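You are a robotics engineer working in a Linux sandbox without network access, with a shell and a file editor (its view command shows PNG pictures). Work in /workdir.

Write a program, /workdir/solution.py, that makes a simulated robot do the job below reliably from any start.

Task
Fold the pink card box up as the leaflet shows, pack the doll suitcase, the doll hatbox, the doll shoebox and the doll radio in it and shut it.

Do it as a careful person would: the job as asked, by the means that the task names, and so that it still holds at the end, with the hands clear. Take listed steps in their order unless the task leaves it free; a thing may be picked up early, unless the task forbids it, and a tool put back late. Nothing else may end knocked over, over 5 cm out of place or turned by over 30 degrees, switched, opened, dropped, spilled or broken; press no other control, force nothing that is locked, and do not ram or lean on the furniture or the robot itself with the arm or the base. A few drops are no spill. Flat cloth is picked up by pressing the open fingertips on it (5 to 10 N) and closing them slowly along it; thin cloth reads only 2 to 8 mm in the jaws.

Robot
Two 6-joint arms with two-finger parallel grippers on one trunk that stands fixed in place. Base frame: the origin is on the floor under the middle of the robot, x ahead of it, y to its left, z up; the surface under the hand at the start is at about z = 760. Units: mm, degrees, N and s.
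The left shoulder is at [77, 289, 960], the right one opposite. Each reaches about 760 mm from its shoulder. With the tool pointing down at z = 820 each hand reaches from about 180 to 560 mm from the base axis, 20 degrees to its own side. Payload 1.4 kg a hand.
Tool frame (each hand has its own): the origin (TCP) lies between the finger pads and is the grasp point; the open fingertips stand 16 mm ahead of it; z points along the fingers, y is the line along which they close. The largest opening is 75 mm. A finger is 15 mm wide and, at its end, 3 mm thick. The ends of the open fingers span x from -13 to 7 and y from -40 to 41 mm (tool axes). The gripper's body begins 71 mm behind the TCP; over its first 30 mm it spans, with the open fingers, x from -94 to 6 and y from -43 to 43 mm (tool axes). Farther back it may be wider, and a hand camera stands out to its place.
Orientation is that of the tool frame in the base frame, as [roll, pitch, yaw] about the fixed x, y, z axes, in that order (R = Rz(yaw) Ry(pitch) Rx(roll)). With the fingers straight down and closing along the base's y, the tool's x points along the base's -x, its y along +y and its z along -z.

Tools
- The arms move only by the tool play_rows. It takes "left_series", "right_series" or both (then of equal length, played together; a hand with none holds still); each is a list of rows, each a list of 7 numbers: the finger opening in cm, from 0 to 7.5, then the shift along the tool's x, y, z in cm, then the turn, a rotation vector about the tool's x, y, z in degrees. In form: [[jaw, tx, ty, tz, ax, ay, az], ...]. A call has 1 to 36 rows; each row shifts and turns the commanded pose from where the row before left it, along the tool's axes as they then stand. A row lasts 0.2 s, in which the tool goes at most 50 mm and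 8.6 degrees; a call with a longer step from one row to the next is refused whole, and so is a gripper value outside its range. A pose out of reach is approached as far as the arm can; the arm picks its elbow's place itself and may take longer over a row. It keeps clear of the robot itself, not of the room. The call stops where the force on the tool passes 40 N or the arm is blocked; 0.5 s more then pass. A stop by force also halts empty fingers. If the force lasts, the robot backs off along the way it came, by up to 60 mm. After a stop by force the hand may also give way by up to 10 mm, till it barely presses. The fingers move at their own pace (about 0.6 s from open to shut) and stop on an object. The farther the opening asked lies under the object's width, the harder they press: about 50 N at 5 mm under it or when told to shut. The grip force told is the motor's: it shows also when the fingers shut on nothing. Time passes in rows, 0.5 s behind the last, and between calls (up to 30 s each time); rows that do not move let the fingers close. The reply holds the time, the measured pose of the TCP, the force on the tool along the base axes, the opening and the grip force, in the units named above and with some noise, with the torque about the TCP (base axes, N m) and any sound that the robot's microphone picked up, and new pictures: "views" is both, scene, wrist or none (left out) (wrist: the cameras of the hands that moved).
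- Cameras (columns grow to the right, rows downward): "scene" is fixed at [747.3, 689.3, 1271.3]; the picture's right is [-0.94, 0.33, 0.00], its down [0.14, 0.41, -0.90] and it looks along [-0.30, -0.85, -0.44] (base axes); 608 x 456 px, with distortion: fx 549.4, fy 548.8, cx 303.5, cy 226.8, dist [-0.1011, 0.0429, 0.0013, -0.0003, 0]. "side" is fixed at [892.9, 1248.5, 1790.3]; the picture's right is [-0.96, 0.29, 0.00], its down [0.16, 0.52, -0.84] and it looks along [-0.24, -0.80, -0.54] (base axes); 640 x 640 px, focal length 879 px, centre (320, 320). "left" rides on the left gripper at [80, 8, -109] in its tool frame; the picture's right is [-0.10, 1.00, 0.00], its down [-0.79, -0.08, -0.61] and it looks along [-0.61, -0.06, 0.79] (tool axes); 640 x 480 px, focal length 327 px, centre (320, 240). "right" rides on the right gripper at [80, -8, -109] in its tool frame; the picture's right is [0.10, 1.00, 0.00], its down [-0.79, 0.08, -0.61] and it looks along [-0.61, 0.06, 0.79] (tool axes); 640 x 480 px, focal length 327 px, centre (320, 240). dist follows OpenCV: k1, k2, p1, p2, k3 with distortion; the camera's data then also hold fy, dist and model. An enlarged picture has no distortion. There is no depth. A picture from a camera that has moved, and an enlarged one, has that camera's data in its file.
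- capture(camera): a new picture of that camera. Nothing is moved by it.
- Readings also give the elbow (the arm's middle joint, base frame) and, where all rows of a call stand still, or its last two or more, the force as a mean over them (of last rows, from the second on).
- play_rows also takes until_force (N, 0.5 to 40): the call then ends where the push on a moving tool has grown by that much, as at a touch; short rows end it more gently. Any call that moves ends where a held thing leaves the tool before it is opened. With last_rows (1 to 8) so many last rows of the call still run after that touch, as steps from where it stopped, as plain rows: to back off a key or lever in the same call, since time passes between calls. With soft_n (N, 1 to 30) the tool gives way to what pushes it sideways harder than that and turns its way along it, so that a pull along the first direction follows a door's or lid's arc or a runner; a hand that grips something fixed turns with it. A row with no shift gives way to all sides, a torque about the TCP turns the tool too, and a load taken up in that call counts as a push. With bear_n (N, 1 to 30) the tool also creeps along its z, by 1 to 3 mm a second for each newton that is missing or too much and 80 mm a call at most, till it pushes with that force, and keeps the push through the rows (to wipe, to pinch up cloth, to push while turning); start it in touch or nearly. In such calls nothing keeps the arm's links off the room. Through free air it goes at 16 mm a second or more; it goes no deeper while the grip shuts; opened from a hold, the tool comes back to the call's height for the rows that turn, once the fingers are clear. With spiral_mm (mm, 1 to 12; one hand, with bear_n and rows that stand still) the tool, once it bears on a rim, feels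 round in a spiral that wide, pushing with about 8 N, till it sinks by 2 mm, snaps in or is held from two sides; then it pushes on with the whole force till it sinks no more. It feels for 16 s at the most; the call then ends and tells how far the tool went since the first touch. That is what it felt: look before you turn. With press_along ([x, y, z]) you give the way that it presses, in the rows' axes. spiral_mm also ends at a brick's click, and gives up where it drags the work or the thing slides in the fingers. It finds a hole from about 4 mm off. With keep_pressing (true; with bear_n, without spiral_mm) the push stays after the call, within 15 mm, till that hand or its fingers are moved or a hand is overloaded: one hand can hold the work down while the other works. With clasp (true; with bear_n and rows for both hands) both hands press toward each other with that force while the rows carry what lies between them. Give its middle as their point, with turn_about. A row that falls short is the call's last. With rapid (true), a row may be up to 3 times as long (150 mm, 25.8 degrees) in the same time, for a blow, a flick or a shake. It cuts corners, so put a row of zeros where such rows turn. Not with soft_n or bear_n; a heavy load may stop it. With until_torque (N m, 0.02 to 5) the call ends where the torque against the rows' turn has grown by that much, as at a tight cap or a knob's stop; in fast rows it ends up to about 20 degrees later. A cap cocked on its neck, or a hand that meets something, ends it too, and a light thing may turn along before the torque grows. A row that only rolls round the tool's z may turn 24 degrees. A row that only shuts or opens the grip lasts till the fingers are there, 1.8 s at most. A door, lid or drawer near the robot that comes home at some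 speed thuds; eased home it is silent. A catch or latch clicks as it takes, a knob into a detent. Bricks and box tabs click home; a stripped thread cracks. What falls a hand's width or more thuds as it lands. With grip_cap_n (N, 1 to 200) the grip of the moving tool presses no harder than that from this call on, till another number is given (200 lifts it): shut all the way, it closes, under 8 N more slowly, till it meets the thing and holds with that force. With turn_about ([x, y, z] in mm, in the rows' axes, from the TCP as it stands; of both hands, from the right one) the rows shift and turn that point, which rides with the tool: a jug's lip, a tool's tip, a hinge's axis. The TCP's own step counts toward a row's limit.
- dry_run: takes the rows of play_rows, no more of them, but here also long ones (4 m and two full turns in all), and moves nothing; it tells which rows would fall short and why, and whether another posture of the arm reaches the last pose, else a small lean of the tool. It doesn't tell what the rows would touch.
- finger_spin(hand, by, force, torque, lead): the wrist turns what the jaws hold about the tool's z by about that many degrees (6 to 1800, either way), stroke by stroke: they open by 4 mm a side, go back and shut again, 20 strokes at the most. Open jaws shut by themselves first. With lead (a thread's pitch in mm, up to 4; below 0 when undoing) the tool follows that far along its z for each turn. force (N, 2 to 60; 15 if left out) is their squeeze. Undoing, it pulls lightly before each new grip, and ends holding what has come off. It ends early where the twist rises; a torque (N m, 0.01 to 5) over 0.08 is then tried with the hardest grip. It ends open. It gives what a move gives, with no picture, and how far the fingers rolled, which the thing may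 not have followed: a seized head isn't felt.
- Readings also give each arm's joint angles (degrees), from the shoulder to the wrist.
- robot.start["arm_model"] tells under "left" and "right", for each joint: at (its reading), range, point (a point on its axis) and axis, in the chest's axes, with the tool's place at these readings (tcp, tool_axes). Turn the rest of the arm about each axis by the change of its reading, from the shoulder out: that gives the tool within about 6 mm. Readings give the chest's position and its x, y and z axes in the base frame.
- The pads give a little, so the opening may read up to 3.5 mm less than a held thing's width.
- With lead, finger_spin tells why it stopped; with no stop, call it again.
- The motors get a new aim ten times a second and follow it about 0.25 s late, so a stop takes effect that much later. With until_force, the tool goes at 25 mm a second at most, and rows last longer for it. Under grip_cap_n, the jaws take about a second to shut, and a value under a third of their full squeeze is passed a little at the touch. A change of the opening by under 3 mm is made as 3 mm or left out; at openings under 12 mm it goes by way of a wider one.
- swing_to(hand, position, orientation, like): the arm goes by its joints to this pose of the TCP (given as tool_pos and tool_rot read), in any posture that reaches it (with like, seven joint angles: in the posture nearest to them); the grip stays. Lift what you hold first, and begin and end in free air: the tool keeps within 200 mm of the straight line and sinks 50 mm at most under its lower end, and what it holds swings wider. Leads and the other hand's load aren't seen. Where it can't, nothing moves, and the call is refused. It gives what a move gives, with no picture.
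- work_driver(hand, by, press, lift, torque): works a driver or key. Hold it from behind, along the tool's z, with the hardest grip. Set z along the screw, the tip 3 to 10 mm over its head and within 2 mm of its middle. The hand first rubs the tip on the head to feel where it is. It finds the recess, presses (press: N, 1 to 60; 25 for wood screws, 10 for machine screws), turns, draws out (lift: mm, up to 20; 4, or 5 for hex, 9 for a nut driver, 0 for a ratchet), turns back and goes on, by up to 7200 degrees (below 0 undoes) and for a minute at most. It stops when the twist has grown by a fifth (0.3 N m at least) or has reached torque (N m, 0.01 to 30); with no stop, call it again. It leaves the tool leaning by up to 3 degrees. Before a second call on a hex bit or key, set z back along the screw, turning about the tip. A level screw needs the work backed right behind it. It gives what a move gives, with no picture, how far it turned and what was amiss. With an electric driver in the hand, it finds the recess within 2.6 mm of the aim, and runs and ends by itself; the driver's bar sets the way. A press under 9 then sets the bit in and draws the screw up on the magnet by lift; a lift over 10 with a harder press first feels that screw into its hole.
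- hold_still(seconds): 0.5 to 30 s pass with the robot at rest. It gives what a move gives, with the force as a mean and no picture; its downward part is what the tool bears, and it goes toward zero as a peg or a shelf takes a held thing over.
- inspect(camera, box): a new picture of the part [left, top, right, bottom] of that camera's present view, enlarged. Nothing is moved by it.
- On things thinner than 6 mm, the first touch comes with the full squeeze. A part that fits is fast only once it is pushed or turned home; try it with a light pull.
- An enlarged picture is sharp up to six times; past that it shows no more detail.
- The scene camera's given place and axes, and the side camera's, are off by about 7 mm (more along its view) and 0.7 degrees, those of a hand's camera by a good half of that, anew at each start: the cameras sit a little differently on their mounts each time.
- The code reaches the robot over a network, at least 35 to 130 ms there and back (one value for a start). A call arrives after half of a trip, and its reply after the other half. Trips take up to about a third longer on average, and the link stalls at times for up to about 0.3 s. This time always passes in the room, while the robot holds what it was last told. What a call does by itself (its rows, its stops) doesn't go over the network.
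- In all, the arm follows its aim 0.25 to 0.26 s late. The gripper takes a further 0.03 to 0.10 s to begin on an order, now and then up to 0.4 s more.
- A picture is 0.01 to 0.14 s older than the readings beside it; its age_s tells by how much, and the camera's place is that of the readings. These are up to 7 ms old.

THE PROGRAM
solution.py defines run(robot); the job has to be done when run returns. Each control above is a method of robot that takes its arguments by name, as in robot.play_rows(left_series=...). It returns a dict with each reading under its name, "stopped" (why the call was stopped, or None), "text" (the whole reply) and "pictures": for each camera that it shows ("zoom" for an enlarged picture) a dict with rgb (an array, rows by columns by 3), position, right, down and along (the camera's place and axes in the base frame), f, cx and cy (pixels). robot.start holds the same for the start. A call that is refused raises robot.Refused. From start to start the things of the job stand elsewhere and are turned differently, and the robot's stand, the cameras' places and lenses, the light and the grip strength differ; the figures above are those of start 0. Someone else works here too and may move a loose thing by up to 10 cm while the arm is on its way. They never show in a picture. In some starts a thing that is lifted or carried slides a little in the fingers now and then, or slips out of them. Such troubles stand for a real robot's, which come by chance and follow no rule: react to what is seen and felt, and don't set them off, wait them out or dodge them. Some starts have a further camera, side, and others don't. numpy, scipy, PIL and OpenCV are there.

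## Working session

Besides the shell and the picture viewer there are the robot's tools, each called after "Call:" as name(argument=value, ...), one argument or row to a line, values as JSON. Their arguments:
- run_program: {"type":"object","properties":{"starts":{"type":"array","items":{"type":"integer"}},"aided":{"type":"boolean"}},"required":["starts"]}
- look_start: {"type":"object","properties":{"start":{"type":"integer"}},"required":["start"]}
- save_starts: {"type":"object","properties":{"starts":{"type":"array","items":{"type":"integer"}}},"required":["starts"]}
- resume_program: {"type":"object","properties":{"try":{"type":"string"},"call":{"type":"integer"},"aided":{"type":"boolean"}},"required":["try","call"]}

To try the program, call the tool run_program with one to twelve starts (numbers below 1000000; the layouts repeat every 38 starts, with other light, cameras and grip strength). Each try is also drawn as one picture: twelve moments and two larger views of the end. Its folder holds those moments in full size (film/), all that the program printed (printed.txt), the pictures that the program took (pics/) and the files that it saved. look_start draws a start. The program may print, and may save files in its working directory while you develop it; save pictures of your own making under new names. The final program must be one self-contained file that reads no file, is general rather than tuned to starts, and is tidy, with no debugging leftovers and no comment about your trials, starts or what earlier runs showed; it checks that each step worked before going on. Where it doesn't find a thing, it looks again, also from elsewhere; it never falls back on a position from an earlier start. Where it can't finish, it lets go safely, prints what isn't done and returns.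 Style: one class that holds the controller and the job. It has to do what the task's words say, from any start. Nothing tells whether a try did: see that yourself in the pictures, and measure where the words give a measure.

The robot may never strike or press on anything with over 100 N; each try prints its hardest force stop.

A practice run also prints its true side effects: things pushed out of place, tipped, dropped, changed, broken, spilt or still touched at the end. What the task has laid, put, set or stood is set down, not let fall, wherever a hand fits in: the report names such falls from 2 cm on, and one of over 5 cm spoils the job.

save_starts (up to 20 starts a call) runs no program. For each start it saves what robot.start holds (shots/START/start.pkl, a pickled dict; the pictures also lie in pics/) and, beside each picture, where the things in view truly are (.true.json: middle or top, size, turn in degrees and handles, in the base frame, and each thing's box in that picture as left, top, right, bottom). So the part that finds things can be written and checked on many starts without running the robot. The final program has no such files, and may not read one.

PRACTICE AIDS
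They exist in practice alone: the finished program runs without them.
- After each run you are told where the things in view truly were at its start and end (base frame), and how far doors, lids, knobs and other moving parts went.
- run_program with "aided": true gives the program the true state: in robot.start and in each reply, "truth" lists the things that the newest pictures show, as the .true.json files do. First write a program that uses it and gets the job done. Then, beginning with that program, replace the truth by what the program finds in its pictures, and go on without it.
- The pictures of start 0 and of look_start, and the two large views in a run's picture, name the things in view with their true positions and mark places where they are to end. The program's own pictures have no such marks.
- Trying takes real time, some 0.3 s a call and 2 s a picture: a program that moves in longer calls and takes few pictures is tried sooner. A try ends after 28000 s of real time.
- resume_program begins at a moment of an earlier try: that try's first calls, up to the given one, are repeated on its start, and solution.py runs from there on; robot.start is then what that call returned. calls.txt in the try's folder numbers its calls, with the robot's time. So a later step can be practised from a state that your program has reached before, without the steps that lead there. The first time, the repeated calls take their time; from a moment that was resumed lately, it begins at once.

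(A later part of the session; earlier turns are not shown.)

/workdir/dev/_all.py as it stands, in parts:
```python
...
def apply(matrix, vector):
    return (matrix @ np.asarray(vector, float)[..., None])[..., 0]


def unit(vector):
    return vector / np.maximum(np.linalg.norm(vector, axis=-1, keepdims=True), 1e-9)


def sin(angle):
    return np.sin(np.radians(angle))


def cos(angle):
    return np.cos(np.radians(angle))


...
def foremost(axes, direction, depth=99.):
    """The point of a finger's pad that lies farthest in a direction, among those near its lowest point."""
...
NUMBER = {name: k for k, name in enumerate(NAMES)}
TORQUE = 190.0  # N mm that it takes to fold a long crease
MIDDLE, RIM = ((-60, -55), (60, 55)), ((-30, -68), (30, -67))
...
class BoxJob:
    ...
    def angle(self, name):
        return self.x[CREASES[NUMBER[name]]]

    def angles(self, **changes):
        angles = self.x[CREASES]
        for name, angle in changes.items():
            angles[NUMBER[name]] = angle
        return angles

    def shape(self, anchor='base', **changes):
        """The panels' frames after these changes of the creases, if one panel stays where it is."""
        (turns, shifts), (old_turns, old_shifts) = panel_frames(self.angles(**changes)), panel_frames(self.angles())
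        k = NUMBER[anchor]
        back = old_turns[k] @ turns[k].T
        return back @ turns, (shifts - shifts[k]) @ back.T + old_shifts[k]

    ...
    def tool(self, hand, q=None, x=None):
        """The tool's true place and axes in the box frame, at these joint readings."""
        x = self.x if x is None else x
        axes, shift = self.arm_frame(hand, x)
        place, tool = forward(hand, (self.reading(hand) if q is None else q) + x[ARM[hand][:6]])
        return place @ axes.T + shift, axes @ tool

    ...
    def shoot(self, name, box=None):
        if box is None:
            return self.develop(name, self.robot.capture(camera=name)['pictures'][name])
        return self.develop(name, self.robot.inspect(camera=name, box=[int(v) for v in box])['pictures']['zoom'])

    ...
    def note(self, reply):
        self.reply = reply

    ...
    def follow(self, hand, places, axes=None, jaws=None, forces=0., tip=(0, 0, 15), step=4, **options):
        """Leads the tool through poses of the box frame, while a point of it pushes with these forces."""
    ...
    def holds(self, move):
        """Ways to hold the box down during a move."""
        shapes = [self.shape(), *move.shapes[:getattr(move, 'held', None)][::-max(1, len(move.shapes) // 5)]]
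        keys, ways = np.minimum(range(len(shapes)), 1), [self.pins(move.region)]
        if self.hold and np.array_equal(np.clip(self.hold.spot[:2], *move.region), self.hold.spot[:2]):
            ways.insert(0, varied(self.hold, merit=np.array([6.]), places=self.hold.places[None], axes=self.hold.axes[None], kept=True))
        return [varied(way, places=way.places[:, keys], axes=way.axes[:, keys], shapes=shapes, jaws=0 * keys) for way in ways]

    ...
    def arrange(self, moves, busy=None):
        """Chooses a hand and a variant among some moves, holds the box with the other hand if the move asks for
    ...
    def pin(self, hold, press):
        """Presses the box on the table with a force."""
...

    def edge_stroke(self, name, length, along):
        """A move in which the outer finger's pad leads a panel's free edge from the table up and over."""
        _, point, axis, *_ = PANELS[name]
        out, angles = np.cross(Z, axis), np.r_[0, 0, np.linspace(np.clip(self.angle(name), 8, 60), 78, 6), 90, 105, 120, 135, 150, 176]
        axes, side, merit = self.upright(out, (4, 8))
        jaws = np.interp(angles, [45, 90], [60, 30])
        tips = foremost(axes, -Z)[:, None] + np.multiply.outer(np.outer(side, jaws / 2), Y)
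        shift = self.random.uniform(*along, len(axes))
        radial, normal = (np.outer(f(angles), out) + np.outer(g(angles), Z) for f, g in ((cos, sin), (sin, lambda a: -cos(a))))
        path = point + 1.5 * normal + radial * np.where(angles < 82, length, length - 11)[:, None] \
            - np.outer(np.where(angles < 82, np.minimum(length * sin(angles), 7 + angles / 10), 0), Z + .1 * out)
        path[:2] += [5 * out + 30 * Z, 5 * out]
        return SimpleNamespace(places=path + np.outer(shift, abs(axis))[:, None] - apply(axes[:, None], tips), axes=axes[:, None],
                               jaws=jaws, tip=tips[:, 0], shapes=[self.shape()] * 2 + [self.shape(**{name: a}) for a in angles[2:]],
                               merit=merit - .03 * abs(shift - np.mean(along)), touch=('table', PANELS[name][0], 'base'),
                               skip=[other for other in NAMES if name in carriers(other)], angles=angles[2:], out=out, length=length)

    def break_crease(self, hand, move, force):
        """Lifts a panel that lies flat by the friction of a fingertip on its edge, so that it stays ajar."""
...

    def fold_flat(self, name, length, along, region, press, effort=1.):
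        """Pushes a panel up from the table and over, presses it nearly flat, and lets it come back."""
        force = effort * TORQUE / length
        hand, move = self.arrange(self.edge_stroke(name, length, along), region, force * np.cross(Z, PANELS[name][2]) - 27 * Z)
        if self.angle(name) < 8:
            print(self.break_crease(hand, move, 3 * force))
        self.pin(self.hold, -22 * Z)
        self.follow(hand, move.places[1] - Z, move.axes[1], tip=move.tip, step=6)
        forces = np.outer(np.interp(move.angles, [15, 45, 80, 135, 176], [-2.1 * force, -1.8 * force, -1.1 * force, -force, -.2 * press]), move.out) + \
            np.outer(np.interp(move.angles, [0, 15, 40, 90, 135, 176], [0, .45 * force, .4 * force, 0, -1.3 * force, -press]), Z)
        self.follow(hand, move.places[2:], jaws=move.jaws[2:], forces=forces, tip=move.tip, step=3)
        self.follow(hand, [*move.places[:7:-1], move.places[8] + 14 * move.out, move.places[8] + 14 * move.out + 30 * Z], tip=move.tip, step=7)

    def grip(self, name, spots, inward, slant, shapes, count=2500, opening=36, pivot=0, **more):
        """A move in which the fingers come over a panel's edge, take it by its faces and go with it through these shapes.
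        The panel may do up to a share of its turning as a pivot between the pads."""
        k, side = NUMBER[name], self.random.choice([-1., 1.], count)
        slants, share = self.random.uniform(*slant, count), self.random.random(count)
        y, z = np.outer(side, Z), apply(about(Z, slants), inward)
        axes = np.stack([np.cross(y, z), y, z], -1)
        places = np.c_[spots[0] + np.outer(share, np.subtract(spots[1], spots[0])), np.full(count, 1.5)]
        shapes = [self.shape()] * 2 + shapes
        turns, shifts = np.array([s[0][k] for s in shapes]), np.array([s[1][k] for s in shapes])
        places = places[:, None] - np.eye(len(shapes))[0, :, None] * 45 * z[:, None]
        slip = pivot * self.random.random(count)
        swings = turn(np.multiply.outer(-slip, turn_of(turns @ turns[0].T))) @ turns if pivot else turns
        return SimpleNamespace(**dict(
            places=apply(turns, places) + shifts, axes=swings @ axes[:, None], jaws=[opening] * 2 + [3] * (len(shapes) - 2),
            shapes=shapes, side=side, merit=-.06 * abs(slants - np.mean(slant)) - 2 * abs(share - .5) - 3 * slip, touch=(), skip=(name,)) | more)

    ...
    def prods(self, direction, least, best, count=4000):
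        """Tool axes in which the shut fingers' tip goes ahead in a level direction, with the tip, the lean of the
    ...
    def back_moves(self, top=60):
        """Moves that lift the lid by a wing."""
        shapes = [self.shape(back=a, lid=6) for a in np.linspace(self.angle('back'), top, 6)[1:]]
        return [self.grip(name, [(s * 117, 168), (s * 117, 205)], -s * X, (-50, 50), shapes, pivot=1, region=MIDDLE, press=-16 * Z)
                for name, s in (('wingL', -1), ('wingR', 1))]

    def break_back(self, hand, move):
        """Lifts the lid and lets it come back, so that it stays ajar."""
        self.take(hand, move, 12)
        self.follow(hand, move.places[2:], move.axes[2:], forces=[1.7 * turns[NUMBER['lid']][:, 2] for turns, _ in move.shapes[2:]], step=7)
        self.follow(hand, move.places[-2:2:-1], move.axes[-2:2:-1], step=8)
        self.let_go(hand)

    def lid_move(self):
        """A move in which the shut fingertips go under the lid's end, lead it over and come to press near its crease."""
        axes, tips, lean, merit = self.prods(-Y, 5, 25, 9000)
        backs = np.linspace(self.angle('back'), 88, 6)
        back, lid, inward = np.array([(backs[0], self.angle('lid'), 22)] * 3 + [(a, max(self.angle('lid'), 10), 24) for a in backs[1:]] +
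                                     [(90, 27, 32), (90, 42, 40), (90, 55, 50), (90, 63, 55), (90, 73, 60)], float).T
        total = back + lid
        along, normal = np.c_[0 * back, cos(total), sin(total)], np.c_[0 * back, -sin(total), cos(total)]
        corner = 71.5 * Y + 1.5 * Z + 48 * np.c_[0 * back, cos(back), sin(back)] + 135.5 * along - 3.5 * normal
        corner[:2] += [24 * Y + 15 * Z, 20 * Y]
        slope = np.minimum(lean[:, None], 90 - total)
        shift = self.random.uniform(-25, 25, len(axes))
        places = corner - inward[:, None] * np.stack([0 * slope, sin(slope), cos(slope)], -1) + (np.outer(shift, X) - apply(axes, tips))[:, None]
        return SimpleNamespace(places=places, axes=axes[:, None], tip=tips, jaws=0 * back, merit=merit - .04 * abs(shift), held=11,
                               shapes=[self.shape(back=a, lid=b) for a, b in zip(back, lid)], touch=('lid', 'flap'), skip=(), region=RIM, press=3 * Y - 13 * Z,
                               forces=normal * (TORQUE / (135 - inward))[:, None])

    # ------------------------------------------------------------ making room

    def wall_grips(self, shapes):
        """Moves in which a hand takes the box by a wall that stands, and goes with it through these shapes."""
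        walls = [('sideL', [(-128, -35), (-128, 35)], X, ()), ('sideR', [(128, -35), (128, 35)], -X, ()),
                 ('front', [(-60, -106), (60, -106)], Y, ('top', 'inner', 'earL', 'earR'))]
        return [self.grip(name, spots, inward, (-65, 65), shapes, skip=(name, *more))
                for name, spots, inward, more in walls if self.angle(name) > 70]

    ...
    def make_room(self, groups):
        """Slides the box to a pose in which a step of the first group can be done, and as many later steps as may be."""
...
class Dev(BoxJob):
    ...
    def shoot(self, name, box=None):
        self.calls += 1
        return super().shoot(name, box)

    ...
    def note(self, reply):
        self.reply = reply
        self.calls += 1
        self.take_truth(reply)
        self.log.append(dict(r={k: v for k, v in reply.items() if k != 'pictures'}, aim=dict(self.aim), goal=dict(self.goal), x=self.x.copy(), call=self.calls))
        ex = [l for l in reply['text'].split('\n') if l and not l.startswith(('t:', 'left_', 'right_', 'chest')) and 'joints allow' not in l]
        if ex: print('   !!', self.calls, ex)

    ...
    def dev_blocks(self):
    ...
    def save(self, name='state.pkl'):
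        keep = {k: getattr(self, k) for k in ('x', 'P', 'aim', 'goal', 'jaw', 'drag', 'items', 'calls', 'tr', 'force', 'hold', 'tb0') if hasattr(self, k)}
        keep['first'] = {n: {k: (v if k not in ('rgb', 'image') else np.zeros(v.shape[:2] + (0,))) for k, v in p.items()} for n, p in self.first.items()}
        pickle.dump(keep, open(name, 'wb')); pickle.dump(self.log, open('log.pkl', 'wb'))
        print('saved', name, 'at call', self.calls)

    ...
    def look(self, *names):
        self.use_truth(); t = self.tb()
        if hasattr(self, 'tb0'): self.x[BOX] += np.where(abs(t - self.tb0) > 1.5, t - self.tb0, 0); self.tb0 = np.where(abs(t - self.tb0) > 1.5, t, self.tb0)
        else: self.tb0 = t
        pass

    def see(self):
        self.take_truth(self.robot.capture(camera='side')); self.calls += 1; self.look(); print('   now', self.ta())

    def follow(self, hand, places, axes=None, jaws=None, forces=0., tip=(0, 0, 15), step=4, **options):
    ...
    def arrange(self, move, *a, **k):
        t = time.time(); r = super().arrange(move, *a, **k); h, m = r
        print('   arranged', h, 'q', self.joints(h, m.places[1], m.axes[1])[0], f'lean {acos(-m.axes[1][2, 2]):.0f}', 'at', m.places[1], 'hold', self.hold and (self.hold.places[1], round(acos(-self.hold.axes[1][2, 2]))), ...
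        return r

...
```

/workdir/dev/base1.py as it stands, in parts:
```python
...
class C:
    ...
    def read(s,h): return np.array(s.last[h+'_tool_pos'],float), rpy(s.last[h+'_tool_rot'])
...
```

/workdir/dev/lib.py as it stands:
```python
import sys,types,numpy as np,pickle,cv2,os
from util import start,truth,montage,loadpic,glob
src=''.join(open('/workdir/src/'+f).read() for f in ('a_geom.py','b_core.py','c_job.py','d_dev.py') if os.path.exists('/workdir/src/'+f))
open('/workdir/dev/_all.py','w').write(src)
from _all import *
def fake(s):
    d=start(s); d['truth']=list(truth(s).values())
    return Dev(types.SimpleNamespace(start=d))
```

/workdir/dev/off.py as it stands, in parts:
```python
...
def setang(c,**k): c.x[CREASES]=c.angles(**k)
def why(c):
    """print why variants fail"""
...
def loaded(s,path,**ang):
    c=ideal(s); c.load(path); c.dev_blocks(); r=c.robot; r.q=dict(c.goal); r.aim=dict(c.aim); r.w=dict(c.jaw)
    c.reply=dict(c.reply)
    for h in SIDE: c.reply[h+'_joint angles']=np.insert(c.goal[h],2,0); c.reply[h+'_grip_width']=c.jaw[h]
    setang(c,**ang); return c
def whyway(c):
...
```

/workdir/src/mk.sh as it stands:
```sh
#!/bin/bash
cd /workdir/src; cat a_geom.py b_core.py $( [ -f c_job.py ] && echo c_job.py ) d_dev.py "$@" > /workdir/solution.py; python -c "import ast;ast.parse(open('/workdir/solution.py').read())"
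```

View /workdir/m1.png

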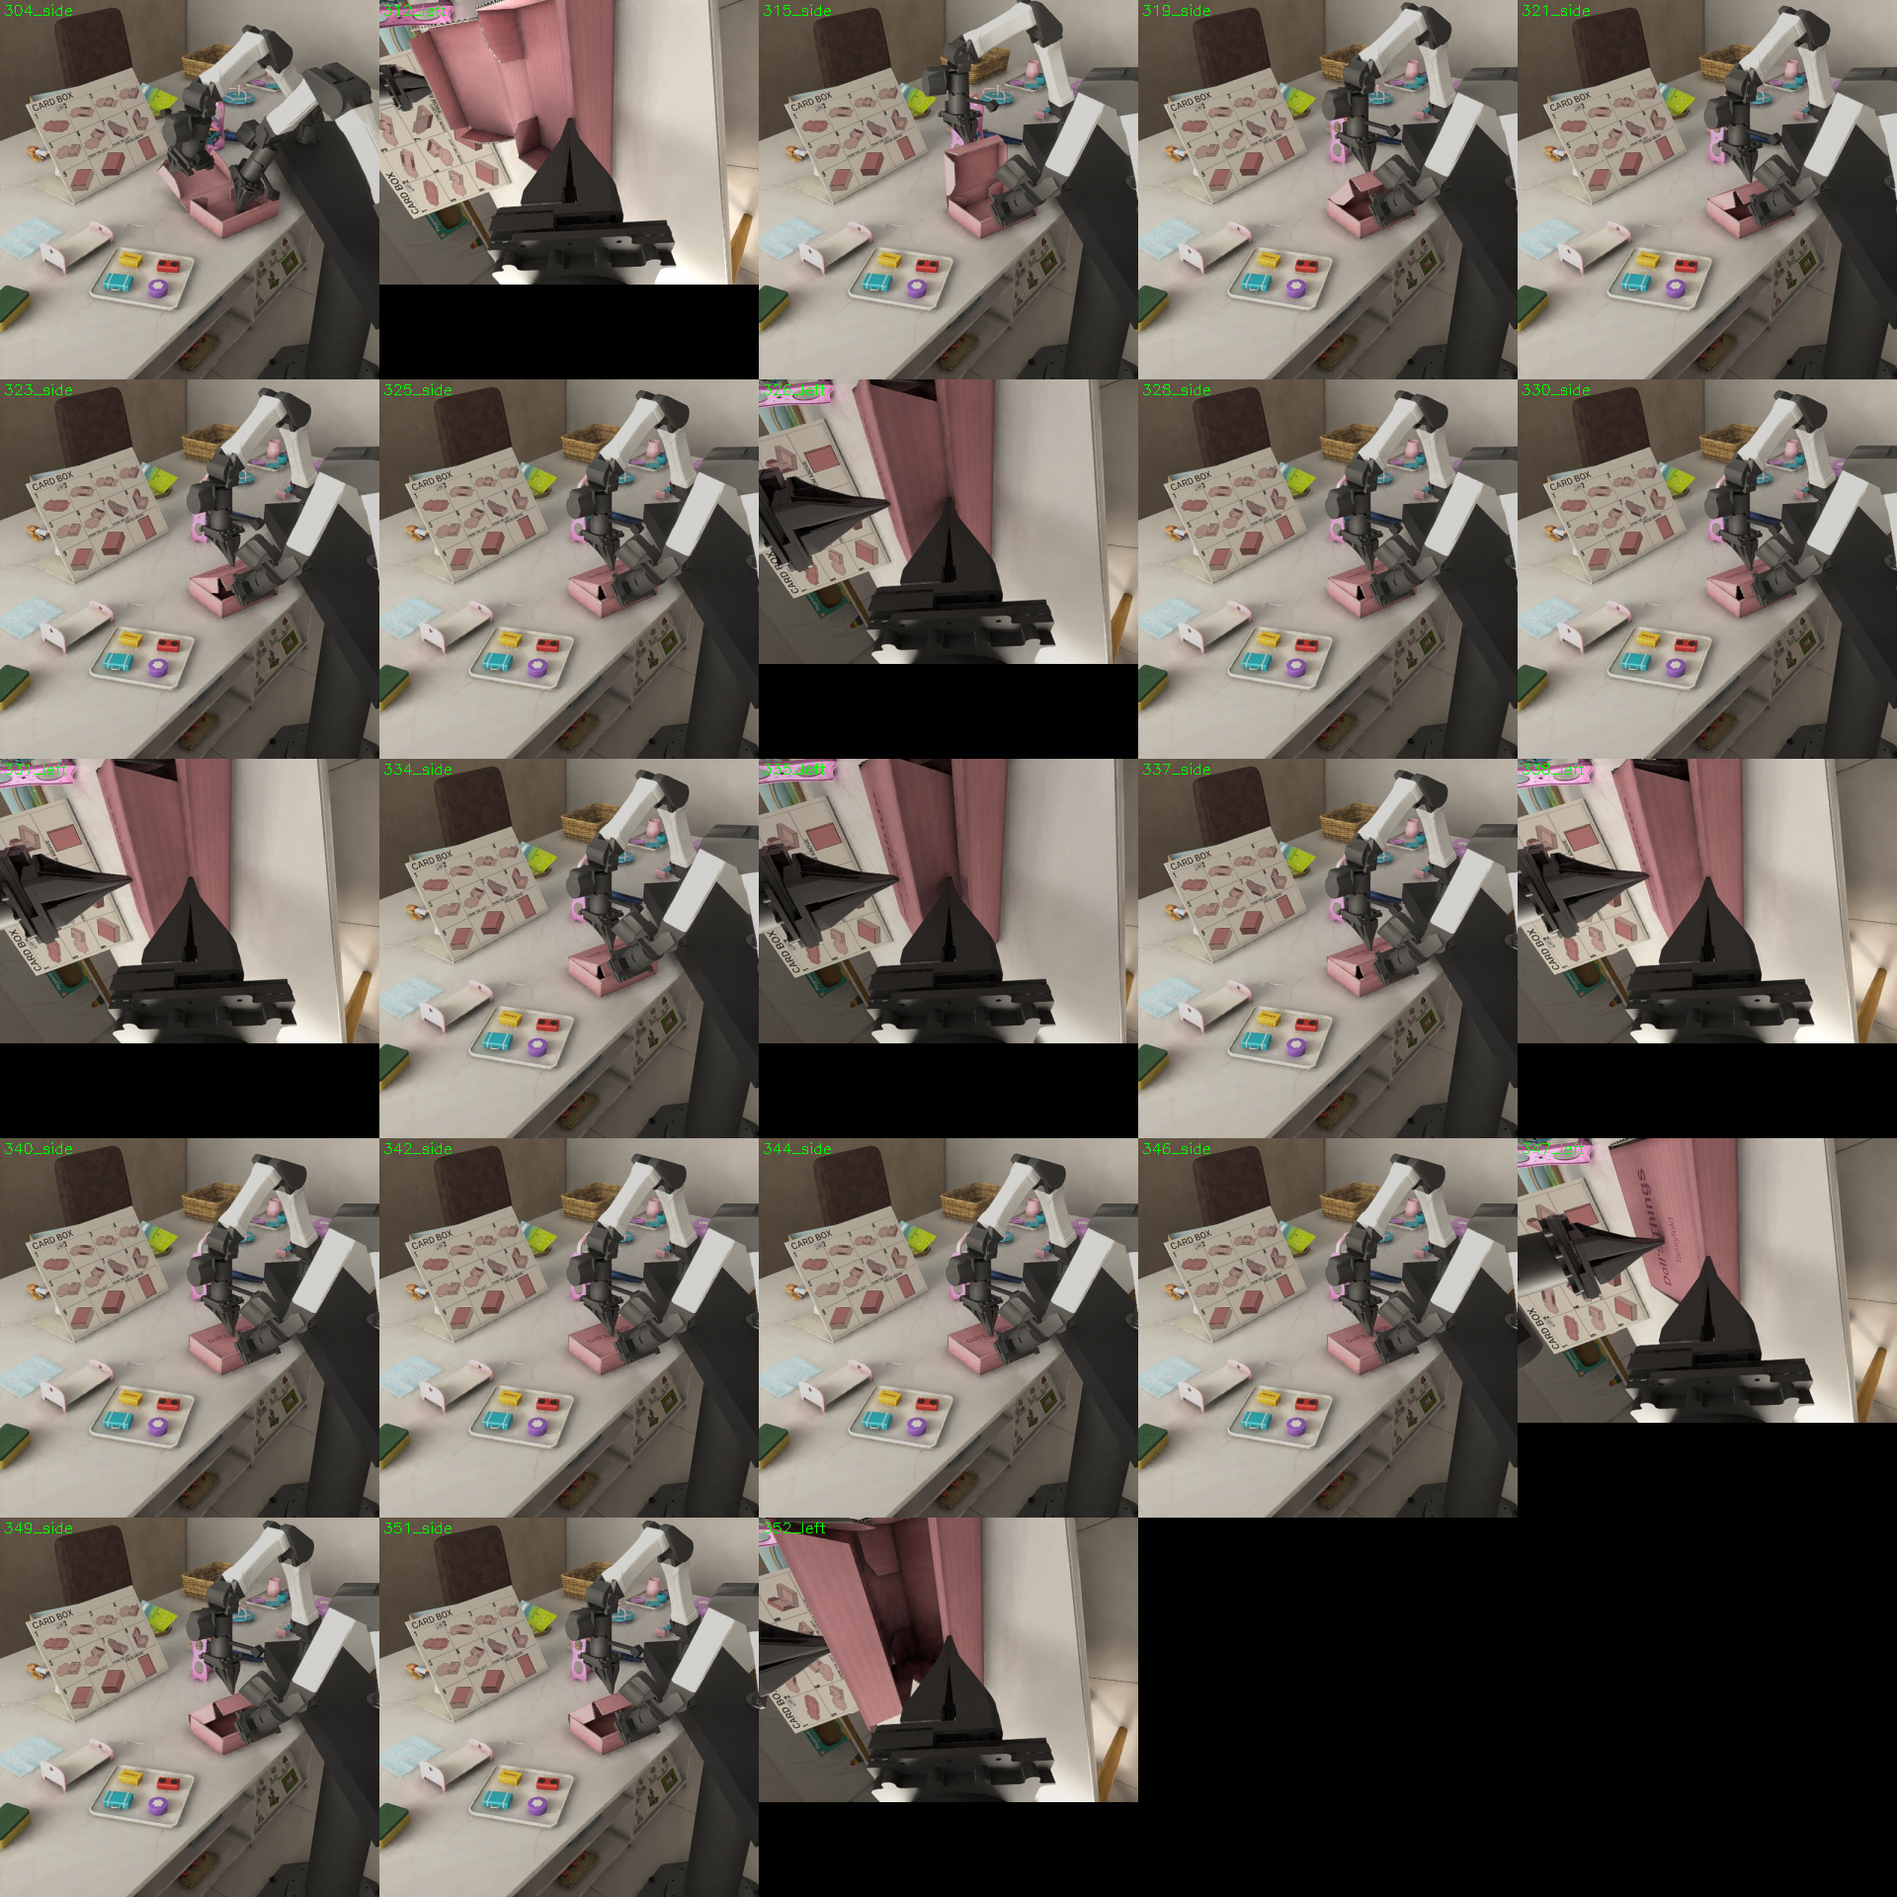

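```bash
cd /workdir/src; grep saved ../runs/050_start25/printed.txt; python - <<'EOF'
s=open('c_job.py').read()
# edge stroke with a top angle
s=s.replace("def edge_stroke(self, name, length, along):","def edge_stroke(self, name, length, along, top, region, press):")
s=s.replace("np.r_[0, 0, np.linspace(np.clip(self.angle(name), 8, 60), 78, 6), 90, 105, 120, 135, 150, 176]","np.r_[0, 0, np.linspace(np.clip(self.angle(name), 8, 60), 78, 6), 90, 103, 120, 135, 150, 176]\n        angles = angles[angles <= top]")
s=s.replace("angles=angles[2:], out=out, length=length)","angles=angles[2:], out=out, length=length,\n                               name=name, region=region, press=TORQUE / length * out - 27 * Z, squash=press)")
a=s.index("    def fold_flat("); b=s.index("    def grip(")
s=s[:a]+'''    def fold_flat(self, hand, move, effort=1.):
        """Pushes a panel up from the table and over, and lets it come back."""
        force, press = effort * TORQUE / move.length, move.squash
        if self.angle(move.name) < 8:
            self.break_crease(hand, move, 3 * force)
        self.pin(self.hold, -22 * Z)
        self.follow(hand, move.places[1] - Z, move.axes[1], tip=move.tip, step=6)
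        forces = np.outer(np.interp(move.angles, [15, 45, 80, 135, 176], [-2.1 * force, -1.8 * force, -1.1 * force, -force, -.2 * press]), move.out) + \\
            np.outer(np.interp(move.angles, [0, 15, 40, 90, 135, 176], [0, .45 * force, .4 * force, 0, -1.3 * force, -press]), Z)
        if press:
            self.follow(hand, move.places[2:], jaws=move.jaws[2:], forces=forces, tip=move.tip, step=3)
        else:
            self.follow(hand, move.places[2:7], jaws=move.jaws[2:7], forces=forces[:5], tip=move.tip, step=3)
            self.lead(hand, move.places[7:], forces[5:], move.tip, move.jaws[7:])
        self.follow(hand, [*move.places[:7:-1], move.places[8] + 30 * move.out, move.places[8] + 30 * move.out + 30 * Z], tip=move.tip, step=7)

    def lead(self, hand, places, forces, tip, jaws=None, offset=0):
        """Leads the tool through places against a load that is only roughly known. Gives the offset that it took."""
        axes = self.tool(hand, self.goal[hand])[1]
        for k, (place, force) in enumerate(zip(places, forces)):
            for _ in range(3):
                self.follow(hand, place + offset, jaws=None if jaws is None else jaws[k], forces=force, tip=tip, step=3)
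                at, turned = self.tool(hand)
                miss = place + axes @ tip - at - turned @ tip
                print('      miss', miss)
                offset = offset + .8 * np.clip(miss, -10, 10)
                if np.linalg.norm(miss) < (3 if k == len(places) - 1 else 8):
                    break
        return offset

'''+s[b:]
a=s.index("    def lid_move("); b=s.index("    # ------------------------------------------------------------ making room")
s=s[:a]+'''    def on_panel(self, name, y, gap=0., **creases):
        """A point over the middle of a panel's outer face, after changes of the creases."""
        turns, shifts = self.shape(**creases)
        return turns[NUMBER[name]] @ [0, y, -gap] + shifts[NUMBER[name]]

    def lid_move(self):
        """A move in which the shut fingertips go under the lid's end, lead it over and at last press near its crease."""
        axes, tips, lean, merit = self.prods(-Y, 5, 25, 9000)
        backs = np.linspace(self.angle('back'), 88, 6)
        back, lid, inward = np.array([(backs[0], self.angle('lid'), 22)] * 3 + [(a, max(self.angle('lid'), 10), 24) for a in backs[1:]] +
                                     [(90, 27, 32), (90, 40, 45), (90, 50, 58), (90, 59, 70), (90, 59, 121)], float).T
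        total = back + lid
        along, normal = np.c_[0 * back, cos(total), sin(total)], np.c_[0 * back, -sin(total), cos(total)]
        corner = 71.5 * Y + 1.5 * Z + 48 * np.c_[0 * back, cos(back), sin(back)] + 135.5 * along - 3.5 * normal
        corner[:2] += [(30 + 40 * max(cos(total[0] + self.angle('flap')), 0)) * Y + 15 * Z, 20 * Y]
        slope = np.minimum(lean[:, None], 90 - total)
        shift = self.random.uniform(-25, 25, len(axes))
        places = corner - inward[:, None] * np.stack([0 * slope, sin(slope), cos(slope)], -1) + (np.outer(shift, X) - apply(axes, tips))[:, None]
        return SimpleNamespace(places=places, axes=axes[:, None], tip=tips, jaws=0 * back, merit=merit - .04 * abs(shift),
                               shapes=[self.shape(back=a, lid=b) for a, b in zip(back, lid)], touch=('lid', 'flap'), skip=(),
                               region=RIM, press=3 * Y - 13 * Z, forces=normal * (TORQUE / (135 - inward))[:, None])

    def shut_lid(self, hand, move):
        """One hand brings the lid over. The other, which held the box until then, takes the lid by its flap, so that
        the first can hold the box at the lid's crease. It tucks the flap behind the front wall and presses the lid home."""
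        hold, rest = self.hold, self.angle('flap')
        self.follow(hand, move.places[1], move.axes[1], tip=move.tip, step=8)
        self.follow(hand, move.places[2:-1], forces=move.forces[2:-1], tip=move.tip, step=6); self.see()
        other, axes, self.hold = hold.hand, hold.axes[1], None
        tip = foremost(axes, unit(Y - Z))
        tip = tip + 2 * np.sign(axes[:, 1] @ (Y - Z)) * Y
        shift = hold.spot * X - axes @ tip

        def on_flap(lid, flap, gap=0.):
            return self.on_panel('flap', 283, gap, back=89, lid=lid, flap=flap) + shift

        def load(lid, flap):
            return TORQUE / 30 * min((flap - rest) / (103 - rest), 1) * self.shape(back=89, lid=lid, flap=flap)[0][NUMBER['flap']][:, 2]

        beyond = self.on_panel('flap', 310, back=90, lid=59) + shift
        self.follow(other, [hold.places[1], hold.places[1] + 8 * Z - 4 * Y, beyond - 16 * Z, beyond + 20 * Z, on_flap(59, rest, 18)], tip=tip, step=7)
        self.shoot(other); self.save('over.pkl')
        self.follow(other, on_flap(60, rest + 8), forces=load(60, rest + 8), tip=tip); self.see(); self.shoot(other)
        crease = move.places[-1] - 2 * Z
        self.follow(hand, [move.places[-2] + 8 * Z + 6 * Y, crease + 14 * Z + 4 * Y, crease, crease],
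                    forces=[0 * Z, 0 * Z, -Z, -8 * Z - 2.5 * Y], tip=move.tip, step=5); self.see(); self.shoot(other)
        keys = [(61, (rest + 80) / 2), (61, 80)]
        offset = self.lead(other, [on_flap(*key) for key in keys], [load(*key) for key in keys], tip); self.see(); self.shoot(other)
        self.follow(hand, crease, forces=-13 * Z - 5 * Y, tip=move.tip)
        for keys in ([(62, 92), (64, 104)], [(70, 104)], [(77, 102)]):
            offset = self.lead(other, [on_flap(*key) for key in keys], [load(*key) - Z for key in keys], tip, offset=offset); self.see(); self.shoot(other)
        self.save('tucked.pkl')
        top = self.on_panel('lid', 236, back=90, lid=90) + shift
        self.follow(other, [on_flap(77, 102, 12), on_flap(77, 102, 12) + 45 * Z, top + 50 * Z], tip=tip, step=6); self.see(); self.shoot(other)
        self.follow(other, [top + 10 * Z, top], forces=[-4 * Z, -10 * Z], tip=tip); self.see(); self.shoot(other)
        self.follow(hand, [crease, crease + 40 * Z], tip=move.tip, step=7); self.see()
        self.follow(other, [top, top + 50 * Z], tip=tip, step=6); self.see(); self.shoot(other)

'''+s[b:]
s=s.replace("        shapes = [self.shape(), *move.shapes[:getattr(move, 'held', None)][::-max(1, len(move.shapes) // 5)]]","        shapes = [self.shape(), *move.shapes[::-max(1, len(move.shapes) // 5)]]")
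open('c_job.py','w').write(s)
open('e16.py','w').write('''

def flap_moves(j):
    return [j.edge_stroke('flap', 40.3, (-40, 40), 103, ((-45, 125), (45, 190)), 0)]


def run(robot):
    c = Dev(robot); c.load('/workdir/runs/050_start25/wingR.pkl'); c.dev_blocks(); c.look()
    c.fold_flat(*c.arrange(flap_moves(c))); c.see()
    S = lambda f, **after: [SimpleNamespace(moves=f, after=after)]
    c.make_room([S(lambda j: j.back_moves(), back=21), S(lambda j: [j.lid_move()], back=90, lid=71)]); c.save('placed.pkl')
    c.break_back(*c.arrange(c.back_moves())); c.see(); c.save('ajar.pkl')
    c.shut_lid(*c.arrange([c.lid_move()]))
    c.note(c.robot.hold_still(seconds=8)); c.see(); c.save()
''')
EOF
cat > ../dev/t41.py <<'EOF'
from off import *
import _all
exec(open('/workdir/src/e16.py').read())
c=loaded(25,'/workdir/runs/050_start25/wingR.pkl'); whyway(c)
_all.Dev.see=lambda s:0; _all.Dev.shoot=lambda s,*a:0; _all.Dev.save=lambda s,*a:0
c.fold_flat(*c.arrange(flap_moves(c))); setang(c,flap=47)
S = lambda f, **after: [SimpleNamespace(moves=f, after=after)]
c.make_room([S(lambda j: j.back_moves(), back=21), S(lambda j: [j.lid_move()], back=90, lid=71)])
c.break_back(*c.arrange(c.back_moves())); setang(c,back=21)
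why(c);hand, move = c.arrange([c.lid_move()])
print(np.c_[move.places+apply(move.axes,move.tip),move.forces]); print(c.hold.axes[1].round(2).tolist())
c.shut_lid(hand,move)
EOF
cd ../dev; python t41.py | grep -v miss | cut -c1-250; cd ../src; ./mk.sh e16.py
```

```text
saved wingL.pkl at call 196
saved wingR.pkl at call 209
saved flap.pkl at call 223
saved state.pkl at call 225
   arranged left q [44.4 40.  98.2 35.5 88.2 93.9] lean 6 at [ 10.1 270.3  18.7] hold (array([-19.8, 145.9,  19.2]), 29) 1s
   slide from [ 530.4 -215.5   49. ] to [347.1 -55.8 209. ] in 16
   arranged right q [ 1.2 40.4 93.  40.2 98.5 40.9] lean 13 at [-95.6   1.3  33. ] hold None 0s
   arranged right q [ 20.4  51.4  76.   51.3  89.2 -99. ] lean 3 at [-90.6 182.8  26.5] hold (array([-1.8, -3.5, 19. ]), 40) 1s
  opt left 0 reach 0 / 857 best []
     room per key [-282. -255. -235. -210. -184. -152. -115.  -80.  -44.  -27.  -22.  -22.  -59.]
  opt right 0 reach 270 / 857 best []
     key 0 {'room': (13.1, 0.07)}
     key 1 {'room': (18.7, 0.22)}
     key 2 {'flap': (3.0, 0.28), 'room': (31.5, 0.3)}Traceback (most recent call last):
  File "/workdir/dev/t41.py", line 10, in <module>
    why(c);hand, move = c.arrange([c.lid_move()])
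                        ~~~~~~~~~^^^^^^^^^^^^^^^^
  File "/workdir/dev/_all.py", line 1545, in arrange
    t = time.time(); r = super().arrange(move, *a, **k); h, m = r
                         ~~~~~~~~~~~~~~~^^^^^^^^^^^^^^^
  File "/workdir/dev/_all.py", line 943, in arrange
    hand, move, q, hold = self.choose(moves, busy)
                          ~~~~~~~~~~~^^^^^^^^^^^^^
  File "/workdir/dev/_all.py", line 937, in choose
    raise OutOfReach('no pose of the arms reaches the place')
_all.OutOfReach: no pose of the arms reaches the place
```

```bash
cd /workdir; ls; wc -l src/*.py; cat src/mk.sh
```

```text
dev
m1.png
m2.png
pics
runs
shots
solution.py
src
start0
   395 src/a_geom.py
   470 src/b_core.py
   551 src/c_job.py
   139 src/d_dev.py
    15 src/e1.py
    10 src/e10.py
     6 src/e11.py
    16 src/e12.py
     8 src/e13.py
    39 src/e14.py
    27 src/e15.py
    14 src/e16.py
    43 src/e2.py
    28 src/e3.py
    30 src/e4.py
    16 src/e5.py
    16 src/e6.py
    13 src/e7.py
    15 src/e8.py
     6 src/e9.py
  1857 total
#!/bin/bash
cd /workdir/src; cat a_geom.py b_core.py $( [ -f c_job.py ] && echo c_job.py ) d_dev.py "$@" > /workdir/solution.py; python -c "import ast;ast.parse(open('/workdir/solution.py').read())"
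```

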